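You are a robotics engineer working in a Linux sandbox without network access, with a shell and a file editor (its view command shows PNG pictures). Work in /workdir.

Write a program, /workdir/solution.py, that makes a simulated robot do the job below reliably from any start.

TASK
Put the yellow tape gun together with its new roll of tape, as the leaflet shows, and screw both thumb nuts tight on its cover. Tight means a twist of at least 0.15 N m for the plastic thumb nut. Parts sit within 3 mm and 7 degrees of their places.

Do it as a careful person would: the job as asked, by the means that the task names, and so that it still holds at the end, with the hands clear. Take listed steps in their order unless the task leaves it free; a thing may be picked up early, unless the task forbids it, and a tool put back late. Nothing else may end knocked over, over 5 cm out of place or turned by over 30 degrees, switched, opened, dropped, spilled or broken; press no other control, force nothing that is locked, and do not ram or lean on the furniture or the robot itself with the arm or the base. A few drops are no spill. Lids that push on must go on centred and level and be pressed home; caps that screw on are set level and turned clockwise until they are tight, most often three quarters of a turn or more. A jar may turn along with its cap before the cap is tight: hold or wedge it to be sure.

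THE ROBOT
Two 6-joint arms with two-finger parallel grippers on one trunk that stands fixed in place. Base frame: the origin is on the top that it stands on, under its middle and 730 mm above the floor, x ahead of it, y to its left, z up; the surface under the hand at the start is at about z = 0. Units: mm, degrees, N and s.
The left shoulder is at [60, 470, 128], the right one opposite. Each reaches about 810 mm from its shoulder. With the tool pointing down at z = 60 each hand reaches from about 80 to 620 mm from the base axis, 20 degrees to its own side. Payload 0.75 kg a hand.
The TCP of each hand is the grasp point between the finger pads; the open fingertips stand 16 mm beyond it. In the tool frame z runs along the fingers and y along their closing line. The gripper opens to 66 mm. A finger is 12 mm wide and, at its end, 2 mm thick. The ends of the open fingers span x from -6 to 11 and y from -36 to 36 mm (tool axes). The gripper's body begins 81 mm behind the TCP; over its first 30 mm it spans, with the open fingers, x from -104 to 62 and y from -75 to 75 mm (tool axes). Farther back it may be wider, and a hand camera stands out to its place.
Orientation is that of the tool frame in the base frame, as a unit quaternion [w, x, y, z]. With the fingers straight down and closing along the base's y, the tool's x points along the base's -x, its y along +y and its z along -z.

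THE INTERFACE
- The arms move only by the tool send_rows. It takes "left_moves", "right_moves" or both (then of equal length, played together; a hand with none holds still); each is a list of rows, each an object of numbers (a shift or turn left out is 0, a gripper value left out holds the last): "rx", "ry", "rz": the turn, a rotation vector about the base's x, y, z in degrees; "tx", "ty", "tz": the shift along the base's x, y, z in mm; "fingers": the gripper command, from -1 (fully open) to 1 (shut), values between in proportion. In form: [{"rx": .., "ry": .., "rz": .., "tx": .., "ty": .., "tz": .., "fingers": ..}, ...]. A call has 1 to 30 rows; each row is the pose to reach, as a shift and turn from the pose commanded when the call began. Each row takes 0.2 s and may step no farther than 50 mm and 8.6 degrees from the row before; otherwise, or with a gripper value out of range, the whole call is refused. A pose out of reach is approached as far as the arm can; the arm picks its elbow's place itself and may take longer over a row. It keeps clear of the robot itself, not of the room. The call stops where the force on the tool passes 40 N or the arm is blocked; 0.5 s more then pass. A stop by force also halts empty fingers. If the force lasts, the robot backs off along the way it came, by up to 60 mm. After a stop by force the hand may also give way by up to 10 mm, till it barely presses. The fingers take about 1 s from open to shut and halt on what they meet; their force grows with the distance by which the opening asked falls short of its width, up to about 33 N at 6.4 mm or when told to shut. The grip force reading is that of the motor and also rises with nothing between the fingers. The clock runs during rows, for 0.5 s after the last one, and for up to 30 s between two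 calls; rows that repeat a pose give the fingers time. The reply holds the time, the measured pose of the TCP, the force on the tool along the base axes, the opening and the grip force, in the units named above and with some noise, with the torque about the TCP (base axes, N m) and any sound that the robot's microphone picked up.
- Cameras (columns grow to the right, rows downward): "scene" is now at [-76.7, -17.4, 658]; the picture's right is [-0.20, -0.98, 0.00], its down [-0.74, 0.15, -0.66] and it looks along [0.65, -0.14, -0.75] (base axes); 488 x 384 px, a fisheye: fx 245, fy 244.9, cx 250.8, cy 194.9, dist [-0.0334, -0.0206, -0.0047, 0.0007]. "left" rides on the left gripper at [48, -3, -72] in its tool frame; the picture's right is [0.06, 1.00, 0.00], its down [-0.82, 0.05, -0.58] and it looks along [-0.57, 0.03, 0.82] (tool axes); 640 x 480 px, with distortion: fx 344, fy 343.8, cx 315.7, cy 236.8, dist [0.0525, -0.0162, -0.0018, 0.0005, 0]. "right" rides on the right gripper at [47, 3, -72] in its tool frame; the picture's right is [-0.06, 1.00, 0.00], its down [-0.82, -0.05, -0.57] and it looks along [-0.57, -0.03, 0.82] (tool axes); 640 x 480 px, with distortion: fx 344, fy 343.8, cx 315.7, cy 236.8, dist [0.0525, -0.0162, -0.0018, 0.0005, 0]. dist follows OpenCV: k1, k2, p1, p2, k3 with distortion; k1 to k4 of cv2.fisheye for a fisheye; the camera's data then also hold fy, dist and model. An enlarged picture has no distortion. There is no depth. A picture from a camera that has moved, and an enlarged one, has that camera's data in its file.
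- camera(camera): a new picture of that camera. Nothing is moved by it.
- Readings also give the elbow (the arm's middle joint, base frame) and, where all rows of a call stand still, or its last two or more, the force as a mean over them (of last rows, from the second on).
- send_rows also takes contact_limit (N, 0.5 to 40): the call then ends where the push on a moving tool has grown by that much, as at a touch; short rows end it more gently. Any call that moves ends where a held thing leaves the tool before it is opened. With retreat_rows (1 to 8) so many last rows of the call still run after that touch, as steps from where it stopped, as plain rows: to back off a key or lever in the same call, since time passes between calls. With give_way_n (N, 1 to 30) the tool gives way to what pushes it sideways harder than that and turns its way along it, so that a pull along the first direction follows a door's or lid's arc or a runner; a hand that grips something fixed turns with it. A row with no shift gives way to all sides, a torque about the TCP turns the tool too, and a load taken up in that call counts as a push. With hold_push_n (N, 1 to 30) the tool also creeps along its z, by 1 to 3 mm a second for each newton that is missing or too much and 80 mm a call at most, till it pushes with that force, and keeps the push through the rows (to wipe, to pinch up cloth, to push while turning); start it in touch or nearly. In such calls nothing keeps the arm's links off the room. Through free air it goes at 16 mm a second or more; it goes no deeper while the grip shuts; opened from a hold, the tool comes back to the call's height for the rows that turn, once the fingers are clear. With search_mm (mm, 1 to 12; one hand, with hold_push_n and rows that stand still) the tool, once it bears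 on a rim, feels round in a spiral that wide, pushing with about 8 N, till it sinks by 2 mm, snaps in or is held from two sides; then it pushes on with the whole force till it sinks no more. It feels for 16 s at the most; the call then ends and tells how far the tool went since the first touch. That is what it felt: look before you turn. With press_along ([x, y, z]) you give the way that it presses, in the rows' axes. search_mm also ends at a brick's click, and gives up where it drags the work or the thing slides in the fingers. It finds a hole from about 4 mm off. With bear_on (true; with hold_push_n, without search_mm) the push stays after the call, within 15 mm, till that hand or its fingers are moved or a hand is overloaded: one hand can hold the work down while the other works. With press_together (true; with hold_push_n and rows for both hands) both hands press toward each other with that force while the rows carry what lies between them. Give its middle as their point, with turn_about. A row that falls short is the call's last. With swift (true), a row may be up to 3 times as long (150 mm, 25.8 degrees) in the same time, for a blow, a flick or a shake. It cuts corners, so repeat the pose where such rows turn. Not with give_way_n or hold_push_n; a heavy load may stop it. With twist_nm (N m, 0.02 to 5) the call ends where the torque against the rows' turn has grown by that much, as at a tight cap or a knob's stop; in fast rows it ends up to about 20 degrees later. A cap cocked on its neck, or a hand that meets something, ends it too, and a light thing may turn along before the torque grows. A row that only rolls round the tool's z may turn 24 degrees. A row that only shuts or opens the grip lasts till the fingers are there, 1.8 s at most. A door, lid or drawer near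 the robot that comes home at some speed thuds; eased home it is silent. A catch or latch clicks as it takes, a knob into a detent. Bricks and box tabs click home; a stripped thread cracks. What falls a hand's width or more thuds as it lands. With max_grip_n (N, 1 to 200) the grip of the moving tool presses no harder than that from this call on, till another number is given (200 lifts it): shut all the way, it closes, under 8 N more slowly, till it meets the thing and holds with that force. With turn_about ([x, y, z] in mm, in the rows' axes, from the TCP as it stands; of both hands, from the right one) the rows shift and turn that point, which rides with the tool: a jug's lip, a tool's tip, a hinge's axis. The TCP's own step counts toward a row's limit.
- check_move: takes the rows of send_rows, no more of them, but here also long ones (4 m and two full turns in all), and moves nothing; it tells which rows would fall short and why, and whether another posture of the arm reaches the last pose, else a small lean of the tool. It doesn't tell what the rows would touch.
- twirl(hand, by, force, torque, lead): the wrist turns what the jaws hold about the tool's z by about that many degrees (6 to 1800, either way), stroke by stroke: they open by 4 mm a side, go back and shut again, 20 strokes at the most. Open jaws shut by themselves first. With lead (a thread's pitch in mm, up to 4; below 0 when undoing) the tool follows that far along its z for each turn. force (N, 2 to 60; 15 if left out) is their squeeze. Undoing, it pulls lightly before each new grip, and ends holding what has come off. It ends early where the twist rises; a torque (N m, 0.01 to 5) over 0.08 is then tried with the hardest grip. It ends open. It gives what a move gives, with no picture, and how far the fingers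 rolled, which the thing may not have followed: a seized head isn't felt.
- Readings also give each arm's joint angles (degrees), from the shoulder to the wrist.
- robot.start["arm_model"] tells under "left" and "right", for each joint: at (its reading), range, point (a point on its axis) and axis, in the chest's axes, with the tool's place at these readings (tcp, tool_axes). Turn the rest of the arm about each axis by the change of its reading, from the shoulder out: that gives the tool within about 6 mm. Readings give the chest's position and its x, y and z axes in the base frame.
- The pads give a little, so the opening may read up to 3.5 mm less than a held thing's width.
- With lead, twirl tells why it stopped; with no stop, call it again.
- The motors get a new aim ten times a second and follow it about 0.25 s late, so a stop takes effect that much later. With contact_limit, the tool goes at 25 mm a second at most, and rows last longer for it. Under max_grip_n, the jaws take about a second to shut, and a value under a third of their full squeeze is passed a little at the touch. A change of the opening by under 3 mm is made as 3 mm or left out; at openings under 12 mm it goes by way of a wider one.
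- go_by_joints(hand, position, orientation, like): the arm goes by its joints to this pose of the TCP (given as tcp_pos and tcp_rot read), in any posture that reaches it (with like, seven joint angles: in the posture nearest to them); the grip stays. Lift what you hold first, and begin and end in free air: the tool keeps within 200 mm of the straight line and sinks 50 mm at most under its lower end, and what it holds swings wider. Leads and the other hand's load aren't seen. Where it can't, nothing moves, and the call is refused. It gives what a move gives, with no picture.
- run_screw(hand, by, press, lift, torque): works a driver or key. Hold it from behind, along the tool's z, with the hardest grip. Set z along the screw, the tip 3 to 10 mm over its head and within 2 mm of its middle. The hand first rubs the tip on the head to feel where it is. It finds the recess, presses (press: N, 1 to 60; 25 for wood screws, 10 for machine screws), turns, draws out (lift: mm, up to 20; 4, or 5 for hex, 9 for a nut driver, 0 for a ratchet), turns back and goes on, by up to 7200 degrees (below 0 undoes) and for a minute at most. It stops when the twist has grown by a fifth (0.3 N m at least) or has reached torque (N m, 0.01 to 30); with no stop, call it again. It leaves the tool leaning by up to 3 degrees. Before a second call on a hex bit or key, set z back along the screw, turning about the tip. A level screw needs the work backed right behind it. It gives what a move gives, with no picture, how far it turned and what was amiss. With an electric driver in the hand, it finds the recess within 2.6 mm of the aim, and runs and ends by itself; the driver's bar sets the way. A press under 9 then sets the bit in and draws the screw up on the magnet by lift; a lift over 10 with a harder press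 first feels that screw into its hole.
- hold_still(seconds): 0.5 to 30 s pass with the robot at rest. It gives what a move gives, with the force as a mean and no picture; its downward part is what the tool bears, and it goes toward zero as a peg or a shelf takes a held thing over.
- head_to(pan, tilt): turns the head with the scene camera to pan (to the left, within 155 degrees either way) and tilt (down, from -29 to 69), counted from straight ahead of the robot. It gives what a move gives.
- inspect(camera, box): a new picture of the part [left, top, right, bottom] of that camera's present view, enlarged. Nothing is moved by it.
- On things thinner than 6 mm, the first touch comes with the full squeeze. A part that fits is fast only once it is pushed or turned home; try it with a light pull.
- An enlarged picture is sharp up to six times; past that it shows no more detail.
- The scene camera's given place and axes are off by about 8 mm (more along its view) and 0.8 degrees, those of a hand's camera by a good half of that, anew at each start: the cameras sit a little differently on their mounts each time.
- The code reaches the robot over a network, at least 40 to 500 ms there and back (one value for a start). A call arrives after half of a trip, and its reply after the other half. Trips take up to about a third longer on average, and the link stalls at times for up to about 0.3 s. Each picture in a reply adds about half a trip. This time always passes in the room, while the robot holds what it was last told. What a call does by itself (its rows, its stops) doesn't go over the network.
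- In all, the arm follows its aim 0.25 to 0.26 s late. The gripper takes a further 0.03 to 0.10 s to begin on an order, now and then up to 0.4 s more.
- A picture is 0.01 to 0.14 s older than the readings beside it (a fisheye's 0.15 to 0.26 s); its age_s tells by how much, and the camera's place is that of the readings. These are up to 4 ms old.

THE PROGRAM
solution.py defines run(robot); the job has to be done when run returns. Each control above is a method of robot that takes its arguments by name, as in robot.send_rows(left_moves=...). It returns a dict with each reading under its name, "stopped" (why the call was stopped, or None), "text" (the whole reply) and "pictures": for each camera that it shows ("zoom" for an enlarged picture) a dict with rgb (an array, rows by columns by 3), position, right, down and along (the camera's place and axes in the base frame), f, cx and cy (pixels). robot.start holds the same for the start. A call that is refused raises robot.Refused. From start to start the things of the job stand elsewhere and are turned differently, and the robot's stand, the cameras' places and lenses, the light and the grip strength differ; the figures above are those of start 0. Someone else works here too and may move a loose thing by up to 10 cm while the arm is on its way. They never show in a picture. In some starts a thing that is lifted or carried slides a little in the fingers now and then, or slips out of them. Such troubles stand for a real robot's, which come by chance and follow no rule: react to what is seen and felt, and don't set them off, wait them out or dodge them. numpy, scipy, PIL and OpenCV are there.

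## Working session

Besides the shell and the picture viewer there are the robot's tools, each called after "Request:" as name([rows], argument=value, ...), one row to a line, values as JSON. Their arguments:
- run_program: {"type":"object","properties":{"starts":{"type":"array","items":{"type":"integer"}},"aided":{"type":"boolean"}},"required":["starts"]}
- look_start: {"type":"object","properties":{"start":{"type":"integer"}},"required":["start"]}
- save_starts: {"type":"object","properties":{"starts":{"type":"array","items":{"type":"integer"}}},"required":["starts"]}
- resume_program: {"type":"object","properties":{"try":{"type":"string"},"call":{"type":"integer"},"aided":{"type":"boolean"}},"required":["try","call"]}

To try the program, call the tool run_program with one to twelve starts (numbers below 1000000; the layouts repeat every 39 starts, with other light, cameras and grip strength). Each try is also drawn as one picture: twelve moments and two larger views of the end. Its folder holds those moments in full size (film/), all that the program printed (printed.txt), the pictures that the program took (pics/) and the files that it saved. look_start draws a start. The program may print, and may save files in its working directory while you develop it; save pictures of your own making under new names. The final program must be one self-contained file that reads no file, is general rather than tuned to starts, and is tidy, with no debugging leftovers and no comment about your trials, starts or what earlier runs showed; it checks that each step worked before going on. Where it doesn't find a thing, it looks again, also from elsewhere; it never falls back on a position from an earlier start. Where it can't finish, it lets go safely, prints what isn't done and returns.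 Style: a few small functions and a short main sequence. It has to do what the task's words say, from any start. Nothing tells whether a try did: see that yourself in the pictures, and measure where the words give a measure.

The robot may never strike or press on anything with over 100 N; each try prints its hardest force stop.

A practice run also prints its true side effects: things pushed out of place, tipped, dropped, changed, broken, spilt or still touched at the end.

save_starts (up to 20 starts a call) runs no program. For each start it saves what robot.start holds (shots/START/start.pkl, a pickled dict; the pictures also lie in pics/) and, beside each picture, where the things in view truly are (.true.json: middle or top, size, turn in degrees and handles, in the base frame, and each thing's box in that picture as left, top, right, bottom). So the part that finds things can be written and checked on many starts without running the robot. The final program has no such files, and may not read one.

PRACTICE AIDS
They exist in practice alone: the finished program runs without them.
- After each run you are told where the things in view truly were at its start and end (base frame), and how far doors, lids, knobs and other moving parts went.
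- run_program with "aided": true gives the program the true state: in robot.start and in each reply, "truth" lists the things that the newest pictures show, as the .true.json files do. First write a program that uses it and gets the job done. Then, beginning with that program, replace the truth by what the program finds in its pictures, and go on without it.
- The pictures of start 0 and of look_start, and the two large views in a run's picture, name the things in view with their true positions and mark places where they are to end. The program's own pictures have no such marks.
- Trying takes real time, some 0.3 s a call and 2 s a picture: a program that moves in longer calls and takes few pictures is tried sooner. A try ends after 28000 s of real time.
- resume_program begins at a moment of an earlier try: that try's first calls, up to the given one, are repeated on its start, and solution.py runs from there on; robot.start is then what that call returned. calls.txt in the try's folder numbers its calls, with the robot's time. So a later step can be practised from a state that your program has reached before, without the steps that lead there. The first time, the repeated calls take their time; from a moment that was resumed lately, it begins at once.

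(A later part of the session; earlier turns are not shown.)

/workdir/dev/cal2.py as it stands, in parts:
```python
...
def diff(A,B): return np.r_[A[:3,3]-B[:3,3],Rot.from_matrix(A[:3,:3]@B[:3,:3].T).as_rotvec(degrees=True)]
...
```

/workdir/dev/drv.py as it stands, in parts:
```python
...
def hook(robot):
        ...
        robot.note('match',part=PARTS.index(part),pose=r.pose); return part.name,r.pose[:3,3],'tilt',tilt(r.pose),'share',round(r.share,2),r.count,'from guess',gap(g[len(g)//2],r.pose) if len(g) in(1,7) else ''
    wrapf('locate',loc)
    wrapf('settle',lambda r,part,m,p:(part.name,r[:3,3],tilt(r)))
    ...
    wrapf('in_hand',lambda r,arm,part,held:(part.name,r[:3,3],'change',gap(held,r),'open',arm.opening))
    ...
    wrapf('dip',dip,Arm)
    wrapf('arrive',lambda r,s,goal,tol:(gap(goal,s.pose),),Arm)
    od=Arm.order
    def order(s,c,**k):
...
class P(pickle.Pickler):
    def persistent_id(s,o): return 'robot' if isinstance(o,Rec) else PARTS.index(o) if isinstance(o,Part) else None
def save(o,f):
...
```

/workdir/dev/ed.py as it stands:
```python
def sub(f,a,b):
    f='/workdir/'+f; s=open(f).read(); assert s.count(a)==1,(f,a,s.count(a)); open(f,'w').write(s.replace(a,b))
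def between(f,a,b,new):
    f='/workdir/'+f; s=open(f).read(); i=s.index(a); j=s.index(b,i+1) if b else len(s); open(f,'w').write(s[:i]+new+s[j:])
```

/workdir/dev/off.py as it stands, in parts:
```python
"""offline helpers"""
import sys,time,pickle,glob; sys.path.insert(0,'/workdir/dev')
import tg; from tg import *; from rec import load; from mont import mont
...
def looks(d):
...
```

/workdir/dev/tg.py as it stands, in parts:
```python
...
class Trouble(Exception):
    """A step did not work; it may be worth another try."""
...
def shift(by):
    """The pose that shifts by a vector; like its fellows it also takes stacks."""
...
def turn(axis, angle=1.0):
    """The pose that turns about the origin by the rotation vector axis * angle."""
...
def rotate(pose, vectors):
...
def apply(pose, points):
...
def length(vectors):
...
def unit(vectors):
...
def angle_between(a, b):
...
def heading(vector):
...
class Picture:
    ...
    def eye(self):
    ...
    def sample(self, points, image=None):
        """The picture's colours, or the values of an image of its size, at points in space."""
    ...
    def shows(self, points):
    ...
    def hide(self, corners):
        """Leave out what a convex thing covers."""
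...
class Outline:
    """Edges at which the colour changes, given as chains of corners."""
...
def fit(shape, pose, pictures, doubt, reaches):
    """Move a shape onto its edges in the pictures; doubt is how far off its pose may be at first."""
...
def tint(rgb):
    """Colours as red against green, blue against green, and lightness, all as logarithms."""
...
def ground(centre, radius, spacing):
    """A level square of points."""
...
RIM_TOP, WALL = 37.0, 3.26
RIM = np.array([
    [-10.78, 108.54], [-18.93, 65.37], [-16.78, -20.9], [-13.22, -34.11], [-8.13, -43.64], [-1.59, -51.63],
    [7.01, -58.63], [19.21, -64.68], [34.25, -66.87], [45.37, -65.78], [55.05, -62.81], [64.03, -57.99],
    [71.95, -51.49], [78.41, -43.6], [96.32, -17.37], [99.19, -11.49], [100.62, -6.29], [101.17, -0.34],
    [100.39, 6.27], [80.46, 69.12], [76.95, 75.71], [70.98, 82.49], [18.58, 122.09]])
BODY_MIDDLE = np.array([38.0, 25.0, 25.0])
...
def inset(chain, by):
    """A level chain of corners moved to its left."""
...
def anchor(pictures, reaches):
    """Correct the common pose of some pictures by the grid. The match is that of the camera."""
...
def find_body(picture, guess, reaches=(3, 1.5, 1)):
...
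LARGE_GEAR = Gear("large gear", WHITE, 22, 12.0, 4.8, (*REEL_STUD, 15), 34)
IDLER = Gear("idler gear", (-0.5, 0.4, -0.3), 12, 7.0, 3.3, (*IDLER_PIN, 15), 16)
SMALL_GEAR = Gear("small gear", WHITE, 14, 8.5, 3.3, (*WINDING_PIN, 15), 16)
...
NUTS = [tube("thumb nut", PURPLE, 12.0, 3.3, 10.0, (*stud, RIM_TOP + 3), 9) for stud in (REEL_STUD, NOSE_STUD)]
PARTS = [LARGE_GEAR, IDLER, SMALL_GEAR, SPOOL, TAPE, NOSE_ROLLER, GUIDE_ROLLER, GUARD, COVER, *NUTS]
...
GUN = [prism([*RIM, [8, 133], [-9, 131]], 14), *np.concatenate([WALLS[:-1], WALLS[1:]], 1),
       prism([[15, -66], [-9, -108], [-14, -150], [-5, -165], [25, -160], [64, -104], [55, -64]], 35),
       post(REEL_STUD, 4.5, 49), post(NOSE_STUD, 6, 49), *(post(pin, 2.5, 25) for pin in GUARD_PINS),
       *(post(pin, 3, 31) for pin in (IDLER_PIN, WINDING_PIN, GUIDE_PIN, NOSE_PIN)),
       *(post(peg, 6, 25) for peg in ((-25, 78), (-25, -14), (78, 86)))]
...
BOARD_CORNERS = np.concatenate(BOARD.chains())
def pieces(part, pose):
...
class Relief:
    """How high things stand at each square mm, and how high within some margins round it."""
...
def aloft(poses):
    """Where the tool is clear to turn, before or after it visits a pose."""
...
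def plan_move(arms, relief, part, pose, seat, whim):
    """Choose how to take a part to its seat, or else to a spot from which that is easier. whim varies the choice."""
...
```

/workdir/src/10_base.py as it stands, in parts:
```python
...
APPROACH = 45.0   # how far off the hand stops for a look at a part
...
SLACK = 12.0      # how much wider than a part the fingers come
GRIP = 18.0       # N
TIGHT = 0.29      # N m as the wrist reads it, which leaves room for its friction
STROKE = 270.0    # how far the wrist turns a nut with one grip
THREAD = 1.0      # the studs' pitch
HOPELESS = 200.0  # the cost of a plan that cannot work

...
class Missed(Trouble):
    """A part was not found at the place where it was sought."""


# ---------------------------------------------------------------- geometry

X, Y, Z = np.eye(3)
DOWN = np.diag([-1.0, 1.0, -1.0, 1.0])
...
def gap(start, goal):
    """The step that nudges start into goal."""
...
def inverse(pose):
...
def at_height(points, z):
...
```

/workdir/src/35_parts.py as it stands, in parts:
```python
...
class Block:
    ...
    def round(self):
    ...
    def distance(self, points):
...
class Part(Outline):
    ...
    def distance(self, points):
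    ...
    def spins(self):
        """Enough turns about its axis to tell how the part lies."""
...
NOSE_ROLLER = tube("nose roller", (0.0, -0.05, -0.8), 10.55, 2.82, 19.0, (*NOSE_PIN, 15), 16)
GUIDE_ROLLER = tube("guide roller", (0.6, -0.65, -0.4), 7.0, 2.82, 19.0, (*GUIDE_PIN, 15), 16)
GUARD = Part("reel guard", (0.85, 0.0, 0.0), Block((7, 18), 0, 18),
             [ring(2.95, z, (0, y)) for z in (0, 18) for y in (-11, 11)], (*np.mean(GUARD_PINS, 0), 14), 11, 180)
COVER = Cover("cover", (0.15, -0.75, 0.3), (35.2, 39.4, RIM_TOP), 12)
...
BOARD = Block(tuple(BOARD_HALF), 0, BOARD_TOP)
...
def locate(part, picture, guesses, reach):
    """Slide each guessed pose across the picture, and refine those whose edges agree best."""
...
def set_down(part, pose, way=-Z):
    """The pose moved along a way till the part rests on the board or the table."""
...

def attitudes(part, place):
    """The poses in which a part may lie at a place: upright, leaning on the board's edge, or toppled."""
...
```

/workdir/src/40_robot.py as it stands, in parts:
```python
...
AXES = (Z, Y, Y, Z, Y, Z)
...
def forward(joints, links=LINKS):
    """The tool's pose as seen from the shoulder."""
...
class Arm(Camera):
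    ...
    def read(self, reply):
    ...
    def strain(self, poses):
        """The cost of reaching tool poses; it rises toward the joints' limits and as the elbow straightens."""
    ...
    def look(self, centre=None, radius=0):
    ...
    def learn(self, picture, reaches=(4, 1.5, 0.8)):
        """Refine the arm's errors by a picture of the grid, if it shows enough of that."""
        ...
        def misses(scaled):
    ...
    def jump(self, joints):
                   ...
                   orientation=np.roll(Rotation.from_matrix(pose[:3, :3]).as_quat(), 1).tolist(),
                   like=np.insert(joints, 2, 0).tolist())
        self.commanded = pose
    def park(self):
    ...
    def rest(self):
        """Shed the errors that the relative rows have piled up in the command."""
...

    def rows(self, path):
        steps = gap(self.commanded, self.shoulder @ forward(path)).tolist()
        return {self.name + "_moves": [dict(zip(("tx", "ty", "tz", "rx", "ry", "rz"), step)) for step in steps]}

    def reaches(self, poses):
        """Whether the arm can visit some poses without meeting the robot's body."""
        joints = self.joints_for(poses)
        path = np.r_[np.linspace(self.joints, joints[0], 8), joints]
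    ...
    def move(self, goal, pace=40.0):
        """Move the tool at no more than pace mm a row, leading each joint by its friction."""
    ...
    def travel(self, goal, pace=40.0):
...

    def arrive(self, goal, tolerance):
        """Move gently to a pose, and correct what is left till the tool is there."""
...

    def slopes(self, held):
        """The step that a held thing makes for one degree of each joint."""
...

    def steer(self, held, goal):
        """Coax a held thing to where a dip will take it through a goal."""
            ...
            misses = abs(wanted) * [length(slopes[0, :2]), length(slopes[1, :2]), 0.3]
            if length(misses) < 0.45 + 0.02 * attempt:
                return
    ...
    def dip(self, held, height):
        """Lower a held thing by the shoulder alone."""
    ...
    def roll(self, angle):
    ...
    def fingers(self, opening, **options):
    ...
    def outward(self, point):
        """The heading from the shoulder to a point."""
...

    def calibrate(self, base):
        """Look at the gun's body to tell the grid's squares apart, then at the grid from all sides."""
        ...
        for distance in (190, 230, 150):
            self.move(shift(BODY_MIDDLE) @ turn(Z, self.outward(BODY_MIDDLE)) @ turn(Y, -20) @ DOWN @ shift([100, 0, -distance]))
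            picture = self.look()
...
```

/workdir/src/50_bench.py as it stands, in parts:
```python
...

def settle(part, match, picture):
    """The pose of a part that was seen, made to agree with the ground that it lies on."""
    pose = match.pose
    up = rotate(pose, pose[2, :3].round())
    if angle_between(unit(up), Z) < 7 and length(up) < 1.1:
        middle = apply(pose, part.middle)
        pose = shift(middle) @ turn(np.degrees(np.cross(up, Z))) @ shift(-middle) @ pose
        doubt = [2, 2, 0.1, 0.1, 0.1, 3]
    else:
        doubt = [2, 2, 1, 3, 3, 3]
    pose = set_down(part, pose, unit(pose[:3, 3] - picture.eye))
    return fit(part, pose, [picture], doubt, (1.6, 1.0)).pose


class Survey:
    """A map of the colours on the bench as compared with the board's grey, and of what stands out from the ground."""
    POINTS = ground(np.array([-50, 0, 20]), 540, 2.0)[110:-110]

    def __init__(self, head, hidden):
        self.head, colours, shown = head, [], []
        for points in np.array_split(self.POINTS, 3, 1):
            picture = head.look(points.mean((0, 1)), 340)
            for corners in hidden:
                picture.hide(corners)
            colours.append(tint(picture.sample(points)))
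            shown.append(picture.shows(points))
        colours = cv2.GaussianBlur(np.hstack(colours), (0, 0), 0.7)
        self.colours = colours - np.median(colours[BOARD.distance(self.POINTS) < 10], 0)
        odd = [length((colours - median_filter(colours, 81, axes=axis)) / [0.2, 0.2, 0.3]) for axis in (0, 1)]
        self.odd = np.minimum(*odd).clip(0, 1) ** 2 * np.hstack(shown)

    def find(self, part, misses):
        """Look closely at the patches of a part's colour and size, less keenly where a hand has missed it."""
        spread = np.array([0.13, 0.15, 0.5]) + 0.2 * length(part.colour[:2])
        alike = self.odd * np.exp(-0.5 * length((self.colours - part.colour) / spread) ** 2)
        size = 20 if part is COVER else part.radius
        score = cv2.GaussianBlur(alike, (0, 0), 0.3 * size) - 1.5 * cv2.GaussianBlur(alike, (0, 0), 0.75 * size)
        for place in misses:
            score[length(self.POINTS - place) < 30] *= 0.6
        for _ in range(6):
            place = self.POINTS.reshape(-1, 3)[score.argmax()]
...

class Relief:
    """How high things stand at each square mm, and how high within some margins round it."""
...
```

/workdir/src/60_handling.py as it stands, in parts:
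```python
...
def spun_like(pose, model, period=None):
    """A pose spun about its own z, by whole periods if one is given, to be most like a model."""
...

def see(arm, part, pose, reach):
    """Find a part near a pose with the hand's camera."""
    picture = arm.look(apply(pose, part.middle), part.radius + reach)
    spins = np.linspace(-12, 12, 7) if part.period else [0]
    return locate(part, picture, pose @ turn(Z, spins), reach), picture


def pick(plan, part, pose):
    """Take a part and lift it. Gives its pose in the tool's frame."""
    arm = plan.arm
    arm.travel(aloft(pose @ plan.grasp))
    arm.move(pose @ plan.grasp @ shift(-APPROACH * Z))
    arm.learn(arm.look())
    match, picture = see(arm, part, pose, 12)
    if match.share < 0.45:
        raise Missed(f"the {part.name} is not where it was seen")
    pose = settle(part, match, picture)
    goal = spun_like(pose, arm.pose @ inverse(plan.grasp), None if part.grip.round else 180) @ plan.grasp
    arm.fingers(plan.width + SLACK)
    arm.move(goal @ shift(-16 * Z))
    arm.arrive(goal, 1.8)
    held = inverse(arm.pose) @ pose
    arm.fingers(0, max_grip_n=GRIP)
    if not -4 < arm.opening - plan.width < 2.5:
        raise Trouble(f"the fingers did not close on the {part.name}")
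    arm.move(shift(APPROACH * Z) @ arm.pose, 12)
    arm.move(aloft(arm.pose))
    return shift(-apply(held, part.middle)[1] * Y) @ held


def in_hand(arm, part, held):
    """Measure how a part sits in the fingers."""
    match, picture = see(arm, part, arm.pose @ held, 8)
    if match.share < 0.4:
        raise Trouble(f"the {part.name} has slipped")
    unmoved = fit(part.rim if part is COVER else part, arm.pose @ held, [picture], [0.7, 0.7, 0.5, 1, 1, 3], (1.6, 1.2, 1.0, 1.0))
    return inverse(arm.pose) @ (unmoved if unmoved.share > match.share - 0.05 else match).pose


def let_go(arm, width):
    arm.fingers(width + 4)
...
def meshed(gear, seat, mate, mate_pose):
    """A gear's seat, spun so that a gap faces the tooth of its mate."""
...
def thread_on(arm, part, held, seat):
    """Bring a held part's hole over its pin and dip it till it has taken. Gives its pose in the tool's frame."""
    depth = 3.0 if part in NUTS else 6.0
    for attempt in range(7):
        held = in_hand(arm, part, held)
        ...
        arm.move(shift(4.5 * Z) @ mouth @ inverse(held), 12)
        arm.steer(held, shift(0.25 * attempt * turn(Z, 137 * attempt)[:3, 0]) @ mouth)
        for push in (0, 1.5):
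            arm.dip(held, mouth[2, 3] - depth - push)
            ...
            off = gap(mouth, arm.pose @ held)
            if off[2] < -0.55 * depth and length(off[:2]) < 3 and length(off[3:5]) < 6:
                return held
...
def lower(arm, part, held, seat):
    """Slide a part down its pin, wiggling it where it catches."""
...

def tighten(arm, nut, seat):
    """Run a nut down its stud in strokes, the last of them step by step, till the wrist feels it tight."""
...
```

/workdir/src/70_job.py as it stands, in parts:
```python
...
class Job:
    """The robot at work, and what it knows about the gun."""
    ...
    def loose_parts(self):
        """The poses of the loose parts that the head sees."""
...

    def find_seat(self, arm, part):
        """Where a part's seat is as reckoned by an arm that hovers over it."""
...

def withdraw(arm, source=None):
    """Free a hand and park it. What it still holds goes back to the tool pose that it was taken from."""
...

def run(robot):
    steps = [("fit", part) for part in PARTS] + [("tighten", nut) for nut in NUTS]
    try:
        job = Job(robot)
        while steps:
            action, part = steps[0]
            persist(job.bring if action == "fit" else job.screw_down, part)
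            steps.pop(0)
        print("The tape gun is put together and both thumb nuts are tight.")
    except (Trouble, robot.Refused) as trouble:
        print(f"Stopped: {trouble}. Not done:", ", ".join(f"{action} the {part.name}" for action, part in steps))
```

```bash
cd /workdir; python3 - <<'E'
import sys; sys.path.insert(0,'dev')
from ed import *
R='src/40_robot.py'
sub(R,'like=np.insert(joints, 2, 0).tolist())','like=np.insert(joints * [-self.side if axis is Z else 1 for axis in AXES], 2, 0).tolist())')
between(R,'    def rows(self, path):','    def reaches','''    def rows(self, path):
        steps = gap(self.commanded, self.shoulder @ forward(path))
        wrapped = np.cumsum(length(np.diff(steps[:, 3:], axis=0, prepend=0)) > 180) % 2
        steps[:, 3:] -= 360 * wrapped[:, None] * unit(steps[:, 3:])
        return {self.name + "_moves": [dict(zip(("tx", "ty", "tz", "rx", "ry", "rz"), row)) for row in steps.tolist()]}

''')
between(R,'    def arrive','    def slopes','''    def arrive(self, goal):
        """Move gently to a pose, and make up for what friction has left over."""
        self.move(goal, 6)
        for push in (1, 1.4, 1.8):
            off = gap(self.pose, goal)[:3]
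            if abs(off[2]) > 1.6 and length(off) < 7:
                self.dip(np.eye(4), self.pose[2, 3] + push * off[2])
        if length(gap(self.pose, goal)[:3]) > 4.5:
            raise Trouble(f"something is in the way of the {self.name} hand")
        self.steer(np.eye(4), goal, 0.9)

''')
sub(R,'def steer(self, held, goal):','def steer(self, held, goal, tolerance):')
sub(R,'< 0.45 + 0.02 * attempt','< tolerance + 0.02 * attempt')
P='src/35_parts.py'
between(P,'def attitudes',None,'''def attitudes(part, place, eye, fallen):
    """The poses in which a part may lie at a place: upright, leaning on the board's edge, or toppled.

    One that has fallen may lean any way, and lie higher or lower along the line of sight.
    """
    beyond = abs(place[:2]) - BOARD_HALF
    away = heading(np.sign(place) * np.eye(3)[beyond.argmax()])
    leans = [(0, 0)]
    if fallen and part is not COVER:
        leans += product((12, 25, 40), range(0, 360, 45))
    elif abs(beyond.max()) < part.radius + 10 and part is not COVER:
        leans += product((10, 17, 24, 32, 40), away + np.array([-30, 0, 30] if beyond.min() > -40 else [0]))
    poses = [turn(rotate(turn(Z, way), Y), tilt) @ turn(Z, spin) for (tilt, way), spin in product(leans, part.spins())]
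    if part in (NOSE_ROLLER, GUIDE_ROLLER, GUARD) or fallen and not part.period:
        poses += [turn(Z, away + way) @ turn(Y, 90) for way in range(-90, 90, 10)]
    places = place + np.outer([-12, 2, 16, 30] if fallen else [0], (eye - place) / (eye - place)[2])
    return (shift(places[:, None]) @ np.array(poses) @ shift(-part.middle)).reshape(-1, 4, 4)


''')
B='src/50_bench.py'
between(B,'def settle','class Relief','''def settle(part, match, picture):
    """The pose of a part that was seen, made to agree with the ground unless it lies on something else."""
    pose, sight = match.pose, match.pose[:3, 3] - picture.eye
    up = rotate(pose, pose[2, :3].round())
    if angle_between(unit(up), Z) < 7 and length(up) < 1.1:
        middle = apply(pose, part.middle)
        pose = shift(middle) @ turn(np.degrees(np.cross(up, Z))) @ shift(-middle) @ pose
        doubt = [2, 2, 0.1, 0.1, 0.1, 3]
    else:
        doubt = [2, 2, 1, 3, 3, 3]
    rested = set_down(part, pose, unit(sight))
    if length(gap(pose, rested)[:3]) > 1.5 + (length(sight) / 120) ** 2:
        return match.pose
    return fit(part, rested, [picture], doubt, (1.6, 1.0)).pose


class Survey:
    """A map of the colours on the bench as compared with the board's grey, and of what stands out from the ground."""
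    POINTS = ground(np.array([-50, 0, 20]), 540, 2.0)[110:-110]

    def __init__(self, camera, hidden):
        self.camera, colours, shown = camera, [], []
        for points in np.array_split(self.POINTS, 3, 1):
            picture = camera.look(points.mean((0, 1)), 340)
            for corners in hidden:
                picture.hide(corners)
            colours.append(tint(picture.sample(points)))
            shown.append(picture.shows(points))
        colours, shown = cv2.GaussianBlur(np.hstack(colours), (0, 0), 0.7), np.hstack(shown)
        self.colours = colours - np.median(colours[shown & (BOARD.distance(self.POINTS) < 10)], 0)
        odd = [length((colours - median_filter(colours, 81, axes=axis)) / [0.2, 0.2, 0.3]) for axis in (0, 1)]
        self.odd = np.minimum(*odd).clip(0, 1) ** 2 * shown

    def find(self, part, misses, fallen=False):
        """Look closely at the patches of a part's colour and size, less keenly where a hand has missed it."""
        spread = np.array([0.13, 0.15, 0.5]) + 0.2 * length(part.colour[:2])
        alike = self.odd * np.exp(-0.5 * length((self.colours - part.colour) / spread) ** 2)
        size = 20 if part is COVER else part.radius
        score = cv2.GaussianBlur(alike, (0, 0), 0.3 * size) - 1.5 * cv2.GaussianBlur(alike, (0, 0), 0.75 * size)
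        for place in misses:
            score[length(self.POINTS - place) < 30] *= 0.6
        for _ in range(6):
            place = self.POINTS.reshape(-1, 3)[score.argmax()]
            picture = self.camera.look(place, part.radius + 35)
            match = locate(part, picture, attitudes(part, place, picture.eye, fallen), 8 + 0.5 * size)
            if match.share > 0.42:
                self.odd[length(self.POINTS - apply(match.pose, part.middle)) < size + 8] = 0
                return settle(part, match, picture)
            score[length(self.POINTS - place) < size + 5] = 0
        return None


''')
E
python3 - <<'E'
import re,glob,collections,numpy as np
D=collections.defaultdict(list)
for f in glob.glob('/workdir/runs/02[013]_*/log.txt'):
    L=open(f).read().split('\n')
    for a,b in zip(L,L[1:]):
        m=re.match(r'\d+ locate (.*?) \[.*share ([\d.]+) \d+ from guess (.)',a)
        if m:
            kind=('head' if m[3]==' ' else 'hand')+'-'+(b.split()[1] if b.split()[1] in('settle','in_hand') else 'other')
            if kind!='head-other': D[m[1],kind].append(float(m[2]))
for k in sorted(D): print(k,len(D[k]),sorted(D[k])[:7],np.median(D[k]))
E
```

```text
Traceback (most recent call last):
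  File "<stdin>", line 8, in <module>
IndexError: list index out of range
```

```bash
cd /workdir; grep -c "fallen" src/35_parts.py src/50_bench.py; cat > dev/shares.py <<'E'
import re,glob,collections,sys,numpy as np
D=collections.defaultdict(list)
for f in glob.glob(f'/workdir/runs/{sys.argv[1]}_*/log.txt'):
    L=[l for l in open(f).read().split('\n') if len(l.split())>1]
    for a,b in zip(L,L[1:]):
        m=re.match(r'\d+ locate (.*?) \[.*share ([\d.]+) \d+ from guess (.)',a)
        if m:
            kind=('head' if m[3]==' ' else 'hand')+'-'+(b.split()[1] if b.split()[1] in('settle','in_hand') else 'other')
            if kind!='head-other': D[m[1],kind].append(float(m[2]))
for k in sorted(D): print(*k,len(D[k]),*sorted(D[k])[:6],'med',round(np.median(D[k]),2))
E
python3 dev/shares.py '02[013]'
```

```text
src/35_parts.py:5
src/50_bench.py:2
cover hand-in_hand 12 0.79 0.81 0.87 0.89 0.91 0.92 med 0.94
cover hand-other 9 0.15 0.16 0.2 0.24 0.42 0.64 med 0.42
cover hand-settle 7 0.92 0.96 0.97 0.97 0.97 0.97 med 0.97
cover head-settle 103 0.57 0.61 0.63 0.64 0.64 0.64 med 0.9
guide roller hand-in_hand 18 0.85 0.87 0.89 0.91 0.92 0.92 med 0.95
guide roller hand-other 7 0.94 0.98 0.99 0.99 0.99 0.99 med 0.99
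guide roller hand-settle 8 0.91 0.92 0.93 0.94 0.97 0.97 med 0.96
guide roller head-settle 81 0.79 0.8 0.8 0.8 0.8 0.81 med 0.84
idler gear hand-in_hand 16 0.87 0.9 0.91 0.91 0.92 0.93 med 0.93
idler gear hand-other 8 0.91 0.92 0.95 0.95 0.95 0.96 med 0.95
idler gear hand-settle 8 0.93 0.93 0.94 0.94 0.95 0.95 med 0.94
idler gear head-settle 18 0.8 0.8 0.81 0.81 0.81 0.81 med 0.83
large gear hand-in_hand 16 0.82 0.89 0.89 0.89 0.89 0.9 med 0.92
large gear hand-other 10 0.12 0.17 0.88 0.89 0.9 0.91 med 0.9
large gear hand-settle 8 0.83 0.88 0.88 0.89 0.9 0.91 med 0.9
large gear head-settle 10 0.81 0.82 0.82 0.82 0.83 0.85 med 0.84
nose roller hand-in_hand 16 0.91 0.93 0.95 0.96 0.96 0.97 med 0.99
nose roller hand-other 21 0.0 0.0 0.0 0.01 0.01 0.02 med 0.14
nose roller hand-settle 15 0.46 0.86 0.87 0.88 0.9 0.91 med 0.92
nose roller head-settle 73 0.57 0.58 0.58 0.58 0.58 0.59 med 0.96
reel guard hand-in_hand 15 0.89 0.98 0.98 0.98 0.98 0.99 med 0.99
reel guard hand-other 5 0.97 1.0 1.0 1.0 1.0 med 1.0
reel guard hand-settle 11 0.97 0.98 0.99 0.99 0.99 0.99 med 0.99
reel guard head-settle 92 0.93 0.93 0.93 0.93 0.93 0.93 med 0.97
small gear hand-in_hand 16 0.78 0.84 0.86 0.86 0.87 0.88 med 0.9
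small gear hand-other 8 0.89 0.9 0.9 0.91 0.91 0.92 med 0.91
small gear hand-settle 8 0.85 0.86 0.91 0.91 0.91 0.95 med 0.91
small gear head-settle 26 0.81 0.82 0.82 0.82 0.82 0.82 med 0.83
take-up spool hand-in_hand 16 0.84 0.89 0.89 0.91 0.92 0.92 med 0.94
take-up spool hand-other 9 0.2 0.74 0.76 0.79 0.82 0.83 med 0.82
take-up spool hand-settle 18 0.87 0.87 0.89 0.89 0.9 0.9 med 0.93
take-up spool head-settle 25 0.69 0.7 0.72 0.73 0.73 0.73 med 0.94
tape roll hand-in_hand 16 0.87 0.91 0.92 0.94 0.94 0.94 med 0.95
tape roll hand-other 8 0.89 0.93 0.94 0.95 0.96 0.97 med 0.96
tape roll hand-settle 32 0.92 0.93 0.93 0.93 0.93 0.93 med 0.94
tape roll head-settle 21 0.9 0.91 0.92 0.92 0.92 0.92 med 0.94
thumb nut hand-in_hand 43 0.69 0.72 0.74 0.74 0.76 0.78 med 0.83
thumb nut hand-other 67 0.74 0.78 0.78 0.79 0.79 0.79 med 0.81
thumb nut hand-settle 220 0.76 0.77 0.77 0.77 0.77 0.78 med 0.83
thumb nut head-settle 28 0.8 0.8 0.8 0.81 0.81 0.81 med 0.84
```

```bash
cd /workdir; python3 - <<'E'
import sys; sys.path.insert(0,'dev')
from ed import *
sub('src/10_base.py','HOPELESS = 200.0','SURE = 0.55       # the share of a part\'s edges that a hand\'s camera must find\nHOPELESS = 200.0')
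sub('src/10_base.py','''where it was sought."""
''','''where it was sought."""


class Stuck(Exception):
    """The job cannot be finished."""
''')
R='src/40_robot.py'
sub(R,'''    def calibrate(self, base):''','''    def viewpoint(self, point, distance=190):
        """The tool's pose for a wide view round a point."""
        return shift(point) @ turn(Z, self.outward(point)) @ turn(Y, -20) @ DOWN @ shift([100, 0, -distance])

    def calibrate(self, base):''')
sub(R,'self.move(shift(BODY_MIDDLE) @ turn(Z, self.outward(BODY_MIDDLE)) @ turn(Y, -20) @ DOWN @ shift([100, 0, -distance]))','self.move(self.viewpoint(BODY_MIDDLE, distance))')
H='src/60_handling.py'
between(H,'def see','def let_go','''def see(arm, part, pose, reach):
    """Find a part near a pose with the hand's camera. Gives the match and the picture."""
    picture = arm.look(apply(pose, part.middle), part.radius + reach)
    spins = np.linspace(-12, 12, 7) if part.period else [0]
    for tilts in ([[0, 0, 0]], list(product((0, 10, -10, 20, -20), (0, 10, -10, 20, -20), [0]))):
        guesses = pose @ shift(part.middle) @ turn(np.array(tilts))[:, None] @ shift(-part.middle) @ turn(Z, spins)
        match = locate(part, picture, guesses.reshape(-1, 4, 4), reach)
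        if match.share > SURE + 0.15:
            break
    if match.share < SURE:
        raise Missed(f"the {part.name} is not where it should be")
    return match, picture


def sits(part, pose, seat):
    """Whether a part is in its seat, or a nut on its thread."""
    off = pose[:3, 3] - seat[:3, 3]
    return length(off[:2]) < 3 and off[2] < (8.3 if part in NUTS else 2) and angle_between(pose[:3, 2], Z) < 6


def approach(plan, part, pose):
    """Bring the hand near a part. Gives the part's pose as it is seen from there."""
    arm = plan.arm
    arm.travel(aloft(pose @ plan.grasp))
    arm.move(pose @ plan.grasp @ shift(-APPROACH * Z))
    arm.learn(arm.look())
    return settle(part, *see(arm, part, pose, 12))


def pick(plan, part, pose):
    """Take a part and lift it. Gives its pose in the tool's frame."""
    arm = plan.arm
    goal = spun_like(pose, arm.pose @ inverse(plan.grasp), None if part.grip.round else 180) @ plan.grasp
    arm.fingers(plan.width + SLACK)
    arm.move(goal @ shift(-16 * Z))
    arm.arrive(goal)
    held = inverse(arm.pose) @ pose
    arm.fingers(0, max_grip_n=GRIP)
    if not -4 < arm.opening - plan.width < 2.5:
        raise Trouble(f"the fingers did not close on the {part.name}")
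    arm.move(shift(APPROACH * Z) @ arm.pose, 12)
    arm.move(aloft(arm.pose))
    return shift(-apply(held, part.middle)[1] * Y) @ held


def in_hand(arm, part, held):
    """Measure how a part sits in the fingers."""
    match, picture = see(arm, part, arm.pose @ held, 8)
    shape = part.rim if part is COVER else part
    unmoved = fit(shape, arm.pose @ held, [picture], [0.7, 0.7, 0.5, 1, 1, 3], (1.6, 1.2, 1.0, 1.0))
    return inverse(arm.pose) @ (unmoved if unmoved.share > match.share - 0.05 else match).pose


''')
sub(H,'''    depth = 3.0 if part in NUTS else 6.0
''','''    depth, enough = (3.0, 1.0) if part in NUTS else (6.0, 3.3)
''')
sub(H,'@ mouth)\n','@ mouth, 0.45)\n')
sub(H,'off[2] < -0.55 * depth','off[2] < -enough')
between(H,'def tighten',None,'''def tighten(arm, nut, seat, pose):
    """Run a nut down its stud in strokes, the last of them step by step, till the wrist feels it tight."""
    poise = turn(Z, arm.outward(seat[:3, 3]) + STROKE / 2) @ DOWN @ shift([-0.7, 0, -18.7])
    width, felt = 2 * nut.grip.half[0], [0]
    arm.move(aloft(shift(seat[:3, 3]) @ poise))
    for _ in range(16):
        arm.fingers(width + 9)
        arm.roll(-STROKE / 2 - arm.joints[5])
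        arm.rest()
        pose = shift(see(arm, nut, pose, 8)[0].pose[:3, 3])
        arm.arrive(pose @ poise)
        free = min(STROKE, 360 * (pose[2, 3] - seat[2, 3] - 0.7) / THREAD)
        arm.fingers(0, max_grip_n=13 if free > 90 else 200)
        if free > 90:
            arm.roll(free)
            continue
        while arm.joints[5] < STROKE / 2 and length(gap(pose, arm.pose)[:2]) < 3.5:
            arm.roll(4 if felt[-1] > 0.1 else 13)
            felt.append(arm.torque)
            if felt[-1] >= TIGHT and felt[-2] >= 0.75 * TIGHT:
                return let_go(arm, width + 5)
    raise Trouble("a thumb nut does not get tight")


''')
J='src/70_job.py'
between(J,'    def find_seat','def withdraw','''    def search(self, part):
        """Look for a part with the hands' cameras: in the gun, then round it."""
        hidden = [corners for item in self.seated.items() if item[0] in NUTS for corners in pieces(*item)]
        spots = [BODY_MIDDLE, *at_height(list(product((-170, 80), (0, -250, 250))), 0)]
        for spot, arm in product(spots, self.arms):
            view = arm.viewpoint(spot)
            if arm.strain(view) < HOPELESS and arm.reaches(view[None]):
                try:
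                    arm.move(view)
                    pose = Survey(arm, hidden).find(part, self.misses[part], fallen=True)
                finally:
                    arm.park()
                if pose is not None:
                    return pose
        raise Stuck(f"the {part.name} is nowhere in sight")

    def find_seat(self, arm, part):
        """Where a part's seat is as reckoned by an arm that hovers over it."""
        picture = arm.look()
        arm.learn(picture)
        match = find_body(picture, self.body)
        if match.share > 0.5 and COVER not in self.seated:
            self.body = match.pose
        seat = arm.camera_pose @ inverse(picture.pose) @ self.body @ part.seat
        mate = {IDLER: LARGE_GEAR, SMALL_GEAR: IDLER}.get(part)
        return meshed(part, seat, mate, self.seated[mate]) if mate else seat

    def fit_in(self, plan, part, held):
        """Put a held part onto its pin, and see that it sits."""
        arm = plan.arm
        arm.travel(shift((70 - plan.target[2, 3]) * Z) @ plan.target @ plan.grasp, 25)
        seat = self.find_seat(arm, part)
        held = thread_on(arm, part, held, seat)
        if part not in NUTS:
            lower(arm, part, held, seat)
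        left_at = arm.pose @ held
        let_go(arm, plan.width)
        pose = see(arm, part, left_at, 6)[0].pose
        if not sits(part, pose, seat):
            raise Trouble(f"the {part.name} does not sit in its place")
        self.seated[part] = pose

    def bring(self, part, attempt):
        """Take a part to its seat, or at least nearer to it."""
        loose = self.loose_parts()
        pose, seat = loose.pop(part) if part in loose else self.search(part), self.body @ part.seat
        others = [corners for item in {**loose, **self.seated}.items() for corners in pieces(*item)]
        plan = plan_move(self.arms, Relief([BOARD_CORNERS, *GUN, *self.surroundings, *others]), part, pose, seat, attempt)
        try:
            try:
                pose = approach(plan, part, pose)
            except Missed:
                self.misses[part].append(pose[:3, 3])
                raise
            if sits(part, pose, seat):
                self.seated[part] = pose
            else:
                (self.fit_in if plan.final else put_down)(plan, part, pick(plan, part, pose))
        finally:
            withdraw(plan.arm, pose @ plan.grasp)

    def screw_down(self, nut):
        over = {arm: aloft(nut.seat @ turn(Z, arm.outward(nut.seat[:3, 3])) @ DOWN) for arm in self.arms}
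        arm = min(over, key=lambda arm: arm.strain(over[arm]))
        try:
            arm.move(over[arm])
            tighten(arm, nut, self.find_seat(arm, nut), self.seated[nut])
        except Missed:
            del self.seated[nut]
            raise
        finally:
            withdraw(arm)

    def install(self, part):
        """Work at a part till it is in its place and, if it is a nut, tight."""
        for attempt in range(12):
            try:
                if part not in self.seated:
                    self.bring(part, attempt)
                if part in self.seated:
                    return self.screw_down(part) if part in NUTS else None
            except Trouble as trouble:
                print(f"Trying again: {trouble}.")
        raise Stuck(f"too many tries with the {part.name}")


''')
between(J,'def persist',None,'''def run(robot):
    to_do = list(PARTS)
    try:
        job = Job(robot)
        while to_do:
            job.install(to_do[0])
            to_do.pop(0)
        print("The tape gun is put together and both thumb nuts are tight.")
    except (Stuck, Trouble, robot.Refused) as trouble:
        print(f"Stopped: {trouble}. Not yet fast in the gun:", ", ".join(part.name for part in to_do))
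''')
E
bash dev/build.sh; python3 -c "import sys; sys.path.insert(0,'dev'); import tg"; sed -i 's/lambda r,s,goal,tol:(gap/lambda r,s,goal:(gap/; s/lambda r,s,held,goal:(.left./lambda r,s,held,goal,tol:("left"/' dev/drv.py; grep -n "arrive\|steer" dev/drv.py; cat dev/sum.py
```

```text
37:    wrapf('steer',lambda r,s,held,goal,tol:("left",gap(goal,s.pose@held)),Arm)
40:    wrapf('arrive',lambda r,s,goal:(gap(goal,s.pose),),Arm)
"""one line per plan"""
import sys,glob,re
for d in sorted(glob.glob('/workdir/runs/'+sys.argv[1]+'*')):
    o=[]
    for l in open(d+'/log.txt'):
        w=l.split()
        if len(w)<2: continue
        if w[1]=='plan_move': m=re.search(r'===== (\S+).* (left|right) final (\w+).*pitch (\d+)',l); o.append(f"| {w[0]} {m[1]} {m[2][0].upper()}{m[4] if m[4]!='0' else ''}{'' if m[3]=='True' else '>rest'}")
        elif w[1]=='steer': o[-1]+='s'
        elif w[1]=='dip': o[-1]+='d'
        elif 'PRINT' in w[:2]: o.append('\n    !'+l.strip()[:150].replace('PRINT ','').replace('Trying again: ','')+'\n')
        elif 'Error' in w[0]: o.append(l)
    print(d.split('/')[-1],' '.join(o))
```

Request:
run_program(starts=[10,22,27,33])

```text
start 10: the program ran to its end; ended at 764 s after 807 calls; force stops 0; side effects: none; picture: runs/024_start10/film.png
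truly, at the start (base frame, mm): large reel gear middle [195.0, -259.0, 22.0], turned 175.0 degrees; idler gear middle [227.0, -355.0, 22.0], turned -47.0 degrees; small winding gear middle [358.0, -477.0, 22.0], turned 93.0 degrees; adhesive tape roll middle [438.0, -473.0, 17.0], turned 146.0 degrees; guide roller middle [245.0, -166.0, 21.0], turned 117.0 degrees; nose roller middle [166.0, 23.0, 10.0], turned 90.0 degrees; reel guard middle [166.0, -89.0, 7.0], turned 109.0 degrees; tape gun cover middle [395.0, 117.0, 19.0], turned 118.0 degrees; plastic thumb nut middle [110.0, 71.0, 5.0], turned 5.0 degrees; plastic thumb nut middle [265.0, 165.0, 16.0], turned 169.0 degrees; wooden stamp middle [290.0, 570.0, 11.0], turned -82.0 degrees; box leaflet middle [519.0, 730.0, 133.0], turned -90.0 degrees; tape gun body middle [386.0, -192.0, 30.0], turned -90.0 degrees; grey project board middle [345.0, -180.0, 13.0], turned -90.0 degrees; tape gun leaflet middle [610.0, -180.0, 133.0], turned -90.0 degrees
truly, at the end (base frame, mm): large reel gear middle [381.0, -196.0, 26.0], turned 174.0 degrees; idler gear middle [362.0, -156.0, 26.0], turned 59.0 degrees; adhesive tape roll middle [382.0, -195.0, 27.0], turned 139.0 degrees; take-up spool middle [387.0, -133.0, 28.0], turned 17.0 degrees; nose roller middle [166.0, 23.0, 10.0], turned 91.0 degrees; reel guard middle [166.0, -89.0, 7.0], turned 109.0 degrees; tape gun cover middle [395.0, 117.0, 19.0], turned 118.0 degrees; plastic thumb nut middle [110.0, 71.0, 5.0], turned 5.0 degrees; plastic thumb nut middle [265.0, 165.0, 16.0], turned 169.0 degrees; wooden stamp middle [290.0, 570.0, 11.0], turned -82.0 degrees; tape gun body middle [387.0, -193.0, 30.0], turned -90.0 degrees; box leaflet middle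 [519.0, 730.0, 133.0], turned -90.0 degrees; grey project board middle [345.0, -180.0, 13.0], turned -90.0 degrees; white tray middle [230.0, -780.0, 14.0], turned -90.0 degrees; tape gun leaflet middle [610.0, -180.0, 133.0], turned -90.0 degrees

start 22: the program ran to its end; ended at 1090 s after 739 calls; force stops 0; side effects: none; picture: runs/024_start22/film.png
truly, at the start (base frame, mm): large reel gear middle [213.0, -512.0, 22.0], turned -98.0 degrees; idler gear middle [284.0, -517.0, 22.0], turned -92.0 degrees; small winding gear middle [348.0, -447.0, 22.0], turned -174.0 degrees; adhesive tape roll middle [494.0, -489.0, 17.0], turned -9.0 degrees; take-up spool middle [509.0, -401.0, 13.0], turned -158.0 degrees; nose roller middle [234.0, -256.0, 21.0], turned 125.0 degrees; reel guard middle [258.0, 12.0, 20.0], turned 69.0 degrees; tape gun cover middle [391.0, 140.0, 19.0], turned -90.0 degrees; plastic thumb nut middle [125.0, -142.0, 5.0], turned 175.0 degrees; plastic thumb nut middle [68.0, 133.0, 5.0], turned -148.0 degrees; wooden stamp middle [290.0, 620.0, 11.0], turned -82.0 degrees; tape gun body middle [386.0, -142.0, 30.0], turned -90.0 degrees; box leaflet middle [519.0, 780.0, 133.0], turned -90.0 degrees; white tray middle [230.0, -730.0, 14.0], turned -90.0 degrees; grey project board middle [345.0, -130.0, 13.0], turned -90.0 degrees; tape gun leaflet middle [615.0, -127.0, 133.0], turned -90.0 degrees
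truly, at the end (base frame, mm): small winding gear middle [387.0, -83.0, 26.0], turned -169.0 degrees; adhesive tape roll middle [379.0, -146.0, 27.0], turned -141.0 degrees; take-up spool middle [388.0, -83.0, 28.0], turned 163.0 degrees; guide roller middle [345.0, -67.0, 25.0], turned -172.0 degrees; reel guard middle [428.0, -129.0, 23.0], turned 89.0 degrees; tape gun cover middle [387.0, -101.0, 45.0], turned -91.0 degrees; plastic thumb nut middle [376.0, -42.0, 45.0], turned 90.0 degrees; wooden stamp middle [290.0, 620.0, 11.0], turned -82.0 degrees; white tray middle [230.0, -730.0, 14.0], turned -90.0 degrees; tape gun body middle [386.0, -143.0, 30.0], turned -91.0 degrees; box leaflet middle [519.0, 780.0, 133.0], turned -90.0 degrees; grey project board middle [345.0, -130.0, 13.0], turned -90.0 degrees

start 27: the program ran to its end; ended at 1898 s after 1234 calls; force stops 0; side effects: none; picture: runs/024_start27/film.png
truly, at the start (base frame, mm): large reel gear middle [245.0, -357.0, 22.0], turned 114.0 degrees; idler gear middle [274.0, -121.0, 22.0], turned -173.0 degrees; small winding gear middle [351.0, -388.0, 22.0], turned 11.0 degrees; adhesive tape roll middle [483.0, -514.0, 17.0], turned -91.0 degrees; take-up spool middle [485.0, -431.0, 18.0], turned 154.0 degrees; nose roller middle [158.0, -381.0, 10.0], turned -44.0 degrees; reel guard middle [237.0, 88.0, 20.0], turned 176.0 degrees; tape gun cover middle [391.0, 140.0, 19.0], turned -90.0 degrees; plastic thumb nut middle [175.0, -155.0, 5.0], turned 168.0 degrees; plastic thumb nut middle [221.0, 202.0, 16.0], turned -114.0 degrees; wooden stamp middle [290.0, 620.0, 11.0], turned -82.0 degrees; tape gun body middle [386.0, -142.0, 30.0], turned -90.0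 degrees; box leaflet middle [519.0, 780.0, 133.0], turned -90.0 degrees; grey project board middle [345.0, -130.0, 13.0], turned -90.0 degrees; white tray middle [230.0, -730.0, 14.0], turned -90.0 degrees; tape gun leaflet middle [616.0, -111.0, 133.0], turned -90.0 degrees
truly, at the end (base frame, mm): large reel gear middle [381.0, -146.0, 26.0], turned 113.0 degrees; idler gear middle [363.0, -106.0, 26.0], turned 41.0 degrees; small winding gear middle [387.0, -83.0, 26.0], turned 84.0 degrees; adhesive tape roll middle [381.0, -145.0, 27.0], turned 136.0 degrees; take-up spool middle [386.0, -83.0, 28.0], turned -136.0 degrees; guide roller middle [345.0, -67.0, 25.0], turned 125.0 degrees; reel guard middle [428.0, -129.0, 23.0], turned 89.0 degrees; tape gun cover middle [388.0, -100.0, 45.0], turned -91.0 degrees; plastic thumb nut middle [376.0, -42.0, 45.0], turned 132.0 degrees; wooden stamp middle [290.0, 620.0, 11.0], turned -82.0 degrees; white tray middle [230.0, -730.0, 14.0], turned -90.0 degrees; tape gun body middle [386.0, -143.0, 30.0], turned -91.0 degrees; box leaflet middle [519.0, 780.0, 133.0], turned -90.0 degrees; grey project board middle [345.0, -130.0, 13.0], turned -90.0 degrees

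start 33: the program ran to its end; ended at 1908 s after 1353 calls; force stops 0; side effects: none; picture: runs/024_start33/film.png
truly, at the start (base frame, mm): large reel gear middle [184.0, -340.0, 20.0], turned -130.0 degrees; idler gear middle [225.0, -238.0, 22.0], turned -45.0 degrees; small winding gear middle [384.0, -358.0, 22.0], turned -113.0 degrees; adhesive tape roll middle [505.0, -431.0, 16.0], turned 14.0 degrees; take-up spool middle [292.0, -466.0, 18.0], turned 172.0 degrees; nose roller middle [208.0, 121.0, 21.0], turned -171.0 degrees; reel guard middle [168.0, -67.0, 9.0], turned 65.0 degrees; tape gun cover middle [382.0, 227.0, 19.0], turned 76.0 degrees; plastic thumb nut middle [196.0, 168.0, 16.0], turned -91.0 degrees; wooden stamp middle [290.0, 670.0, 11.0], turned -82.0 degrees; tape gun body middle [386.0, -92.0, 30.0], turned -90.0 degrees; grey project board middle [345.0, -80.0, 13.0], turned -90.0 degrees; tape gun leaflet middle [610.0, -80.0, 133.0], turned -90.0 degrees; box leaflet middle [519.0, 830.0, 133.0], turned -90.0 degrees; white tray middle [230.0, -680.0, 14.0], turned -90.0 degrees
truly, at the end (base frame, mm): idler gear middle [361.0, -54.0, 26.0], turned 9.0 degrees; adhesive tape roll middle [381.0, -93.0, 27.0], turned -10.0 degrees; nose roller middle [345.0, 43.0, 25.0], turned -67.0 degrees; reel guard middle [427.0, -75.0, 23.0], turned -90.0 degrees; tape gun cover middle [386.0, -48.0, 45.0], turned -90.0 degrees; plastic thumb nut middle [373.0, 11.0, 45.0], turned -137.0 degrees; wooden stamp middle [290.0, 670.0, 11.0], turned -82.0 degrees; white tray middle [230.0, -680.0, 14.0], turned -90.0 degrees; paint pot middle [60.0, -690.0, 24.0], turned -90.0 degrees; box leaflet middle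 [519.0, 830.0, 133.0], turned -90.0 degrees; tape gun body middle [386.0, -90.0, 30.0], turned -90.0 degrees
```

```bash
cd /workdir; python3 dev/sum.py 024; grep -h "REFUSED" runs/024_*/log.txt | cut -c1-220 | head
```

```text
024_start10 | 64 large Rssd | 109 idler R 
    !116 the idler gear is not where it should be.
 | 134 idler Rssd | 177 small Rssd | 225 take-up Rssd | 267 tape Rssd | 313 nose L51>restd 
    !328 the left arm halted: out of reach.
 | 345 nose L51>restd 
    !360 the left arm halted: out of reach.
 | 376 nose L51>rest 
    !390 the left arm halted: out of reach.
 | 406 nose L51>restd 
    !421 the left arm halted: out of reach.
 | 483 nose R51>rest 
    !488 the right arm halted: out of reach.
 | 549 nose R51>rest 
    !554 the right arm halted: out of reach.
 | 615 nose R51>rest 
    !620 the right arm halted: out of reach.
 | 636 nose L51>restd 
    !651 the left arm halted: out of reach.
 | 668 nose L51>rest 
    !682 the left arm halted: out of reach.
 | 742 nose R51>rest 
    !747 the right arm halted: out of reach.
 | 763 nose L51>rest 
    !777 the left arm halted: out of reach.
 | 794 nose L51>rest 
    !807 the left arm halted: out of reach.
 
    !807 Stopped: too many tries with the nose roller. Not yet fast in the gun: nose roller, guide roller, reel guard, cover, thumb nut, thumb nut

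024_start22 | 65 large Rssd | 110 idler Rssd | 153 small Rssdd | 201 take-up R39ssd | 251 tape Rdssd | 297 nose Rssd | 337 guide R15ssd | 377 reel R28ssdd | 418 cover L28ssd | 455 thumb Rssdssssssssds | 585 thumb L15ssddsddsdddssdsdssssss 
    !739 The tape gun is put together and both thumb nuts are tight.

024_start27 | 64 large Rssd | 109 idler Rssd | 157 small Rssd | 206 take-up Rssdd | 251 tape Rssd | 294 nose R15ssd | 336 guide Rssd | 378 reel R28ssd | 416 cover L28ssd | 453 thumb Rssdssdssssssss | 580 thumb L15ssddsddsddsddsddsddsdd 
    !669 the thumb nut does not go onto its pin.
 | 678 thumb L15ssddsddsddsddsddsddsdd 
    !769 the thumb nut does not go onto its pin.
 | 778 thumb L15ssddsddsddsddsddsddsdd 
    !879 the thumb nut does not go onto its pin.
 | 888 thumb L15ssddsddsddsddsddsddsdd 
    !978 the thumb nut does not go onto its pin.
 | 987 thumb L15ssddsddsddsddsddsddsdd 
    !1075 the thumb nut does not go onto its pin.
 | 1084 thumb L15ssddsddsddsdsssdsssssdss 
    !1234 The tape gun is put together and both thumb nuts are tight.

024_start33 | 64 large R15ssd | 109 idler Rssd | 154 small Rssd | 199 take-up Rssd | 245 tape Rssd | 284 nose Lssd | 326 guide L51ssd | 368 reel R28ssd | 406 cover L15ssd | 449 thumb Rssdsssssssss | 568 thumb L15ssddsddsddsddsddsddsdd 
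    !662 the thumb nut does not go onto its pin.
 | 671 thumb L15ssddsddsddsddsddsddsdd 
    !762 the thumb nut does not go onto its pin.
 | 771 thumb L15ssddsddsddsddsddsddsdd 
    !858 the thumb nut does not go onto its pin.
 | 867 thumb L15ssddsddsddsddsddsddsdd 
    !975 the thumb nut does not go onto its pin.
 | 982 thumb L15ssddsddsddsddsddsddsdd 
    !1095 the thumb nut does not go onto its pin.
 | 1102 thumb L15ssddsddsddsddsddsddsdd 
    !1202 the thumb nut does not go onto its pin.
 | 1209 thumb L15dssddsddsddssssdssssds 
    !1353 The tape gun is put together and both thumb nuts are tight.
```

```bash
cd /workdir; cat dev/off.py | head -40; cat > dev/tbody.py <<'E'
import sys,re,glob; sys.path.insert(0,'/workdir/dev')
from off import *
np.set_printoptions(precision=2,suppress=True,linewidth=200)
INNER=Outline([inset(at_height(RIM,RIM_TOP),WALL)],2.0)
for d in sys.argv[1:]:
    L=open(f'/workdir/runs/{d}/log.txt').read().split('\n'); P=looks(d)
    for i,l in enumerate(L):
        m=re.match(r'(\d+) find_seat \[(.*?)\]',l)
        if m and abs(float(m[2].split()[2])-40)<1:
            n=int(m[1]); seat=np.array(m[2].split(),float); stud=NUTS[int(seat[1]>40)].seat
            p=P[n](); anchor([p],(4,1.5,.8))
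            a=find_body(p,np.eye(4)); b=fit(INNER,a.pose,[p],[2,2,.3,.05,.05,.5],(1.5,1))
            nxt=[k for k in L[i:] if re.match(r'\d+ locate thumb nut \[.* 4[0-7]\.\d* *\] tilt',k)][:1]
            print(d,n,'old',seat[:2],'both',(a.pose@stud)[:2,3],round(a.share,2),'inner',(b.pose@stud)[:2,3],round(b.share,2),'nut',re.sub(' +',' ',nxt[0])[:44].replace('locate thumb nut','') if nxt else '')
E
grep -n "def looks" -A12 dev/off.py | head -1
```

```text
"""offline helpers"""
import sys,time,pickle,glob; sys.path.insert(0,'/workdir/dev')
import tg; from tg import *; from rec import load; from mont import mont
np.set_printoptions(precision=2,suppress=True,linewidth=200)
class Lazy:
    def __init__(s,n,shot,note,truth): s.n=n; s.shot=shot; s.truth=truth; s.__dict__.update(note)
    def get(s):
        p=Picture(dict(s.shot,rgb=cv2.imread(s.shot['file'])[...,::-1]),s.pose); p.n=s.n; p.name=s.name; p.tool=s.tool
        if s.tool is not None:
            for hull, side in product(FINGER_HULLS, (1, -1)): p.hide(apply(s.tool, (hull + s.opening / 2 * Y) * [1, side, 1]))
        return p
def looks(d):
    out=[]; tag=None
    for e in load(d):
        if e[1]=='inspect': shot=e[3]['pictures']['zoom']; truth=e[3].get('truth')
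        elif e[1]=='note' and e[2]=='look': out.append(Lazy(e[0],shot,e[3],truth)); out[-1].tag=tag; out[-1].notes={}
        elif e[1]=='note' and e[2]=='tag': tag=e[3]['what']
        elif e[1]=='note' and out: out[-1].notes[e[2]]=e[3]
    return out
def draw(p,items=(),gamma=1,scale=1):
    im=np.ascontiguousarray((255*(p.rgb/255)**gamma).astype('u1'))
    if scale!=1: im=cv2.resize(im,None,fx=scale,fy=scale,interpolation=cv2.INTER_CUBIC)
    for k,(shape,pose) in enumerate(items):
        P=apply(pose,shape.edges(apply(inverse(pose),p.eye))[0]); P=P[p.shows(P)] if len(P) else P
        for u in (p.pixels(P)+.5)*scale-.5: cv2.circle(im,tuple((u*16).astype(int)),14,[(255,0,0),(0,255,0),(0,80,255),(255,0,255)][k%4],-1,cv2.LINE_AA,4)
    return im
def show(ims,cols=3,scale=1): mont(ims,'/workdir/dev/v.png',cols,scale)
12:def looks(d):
```

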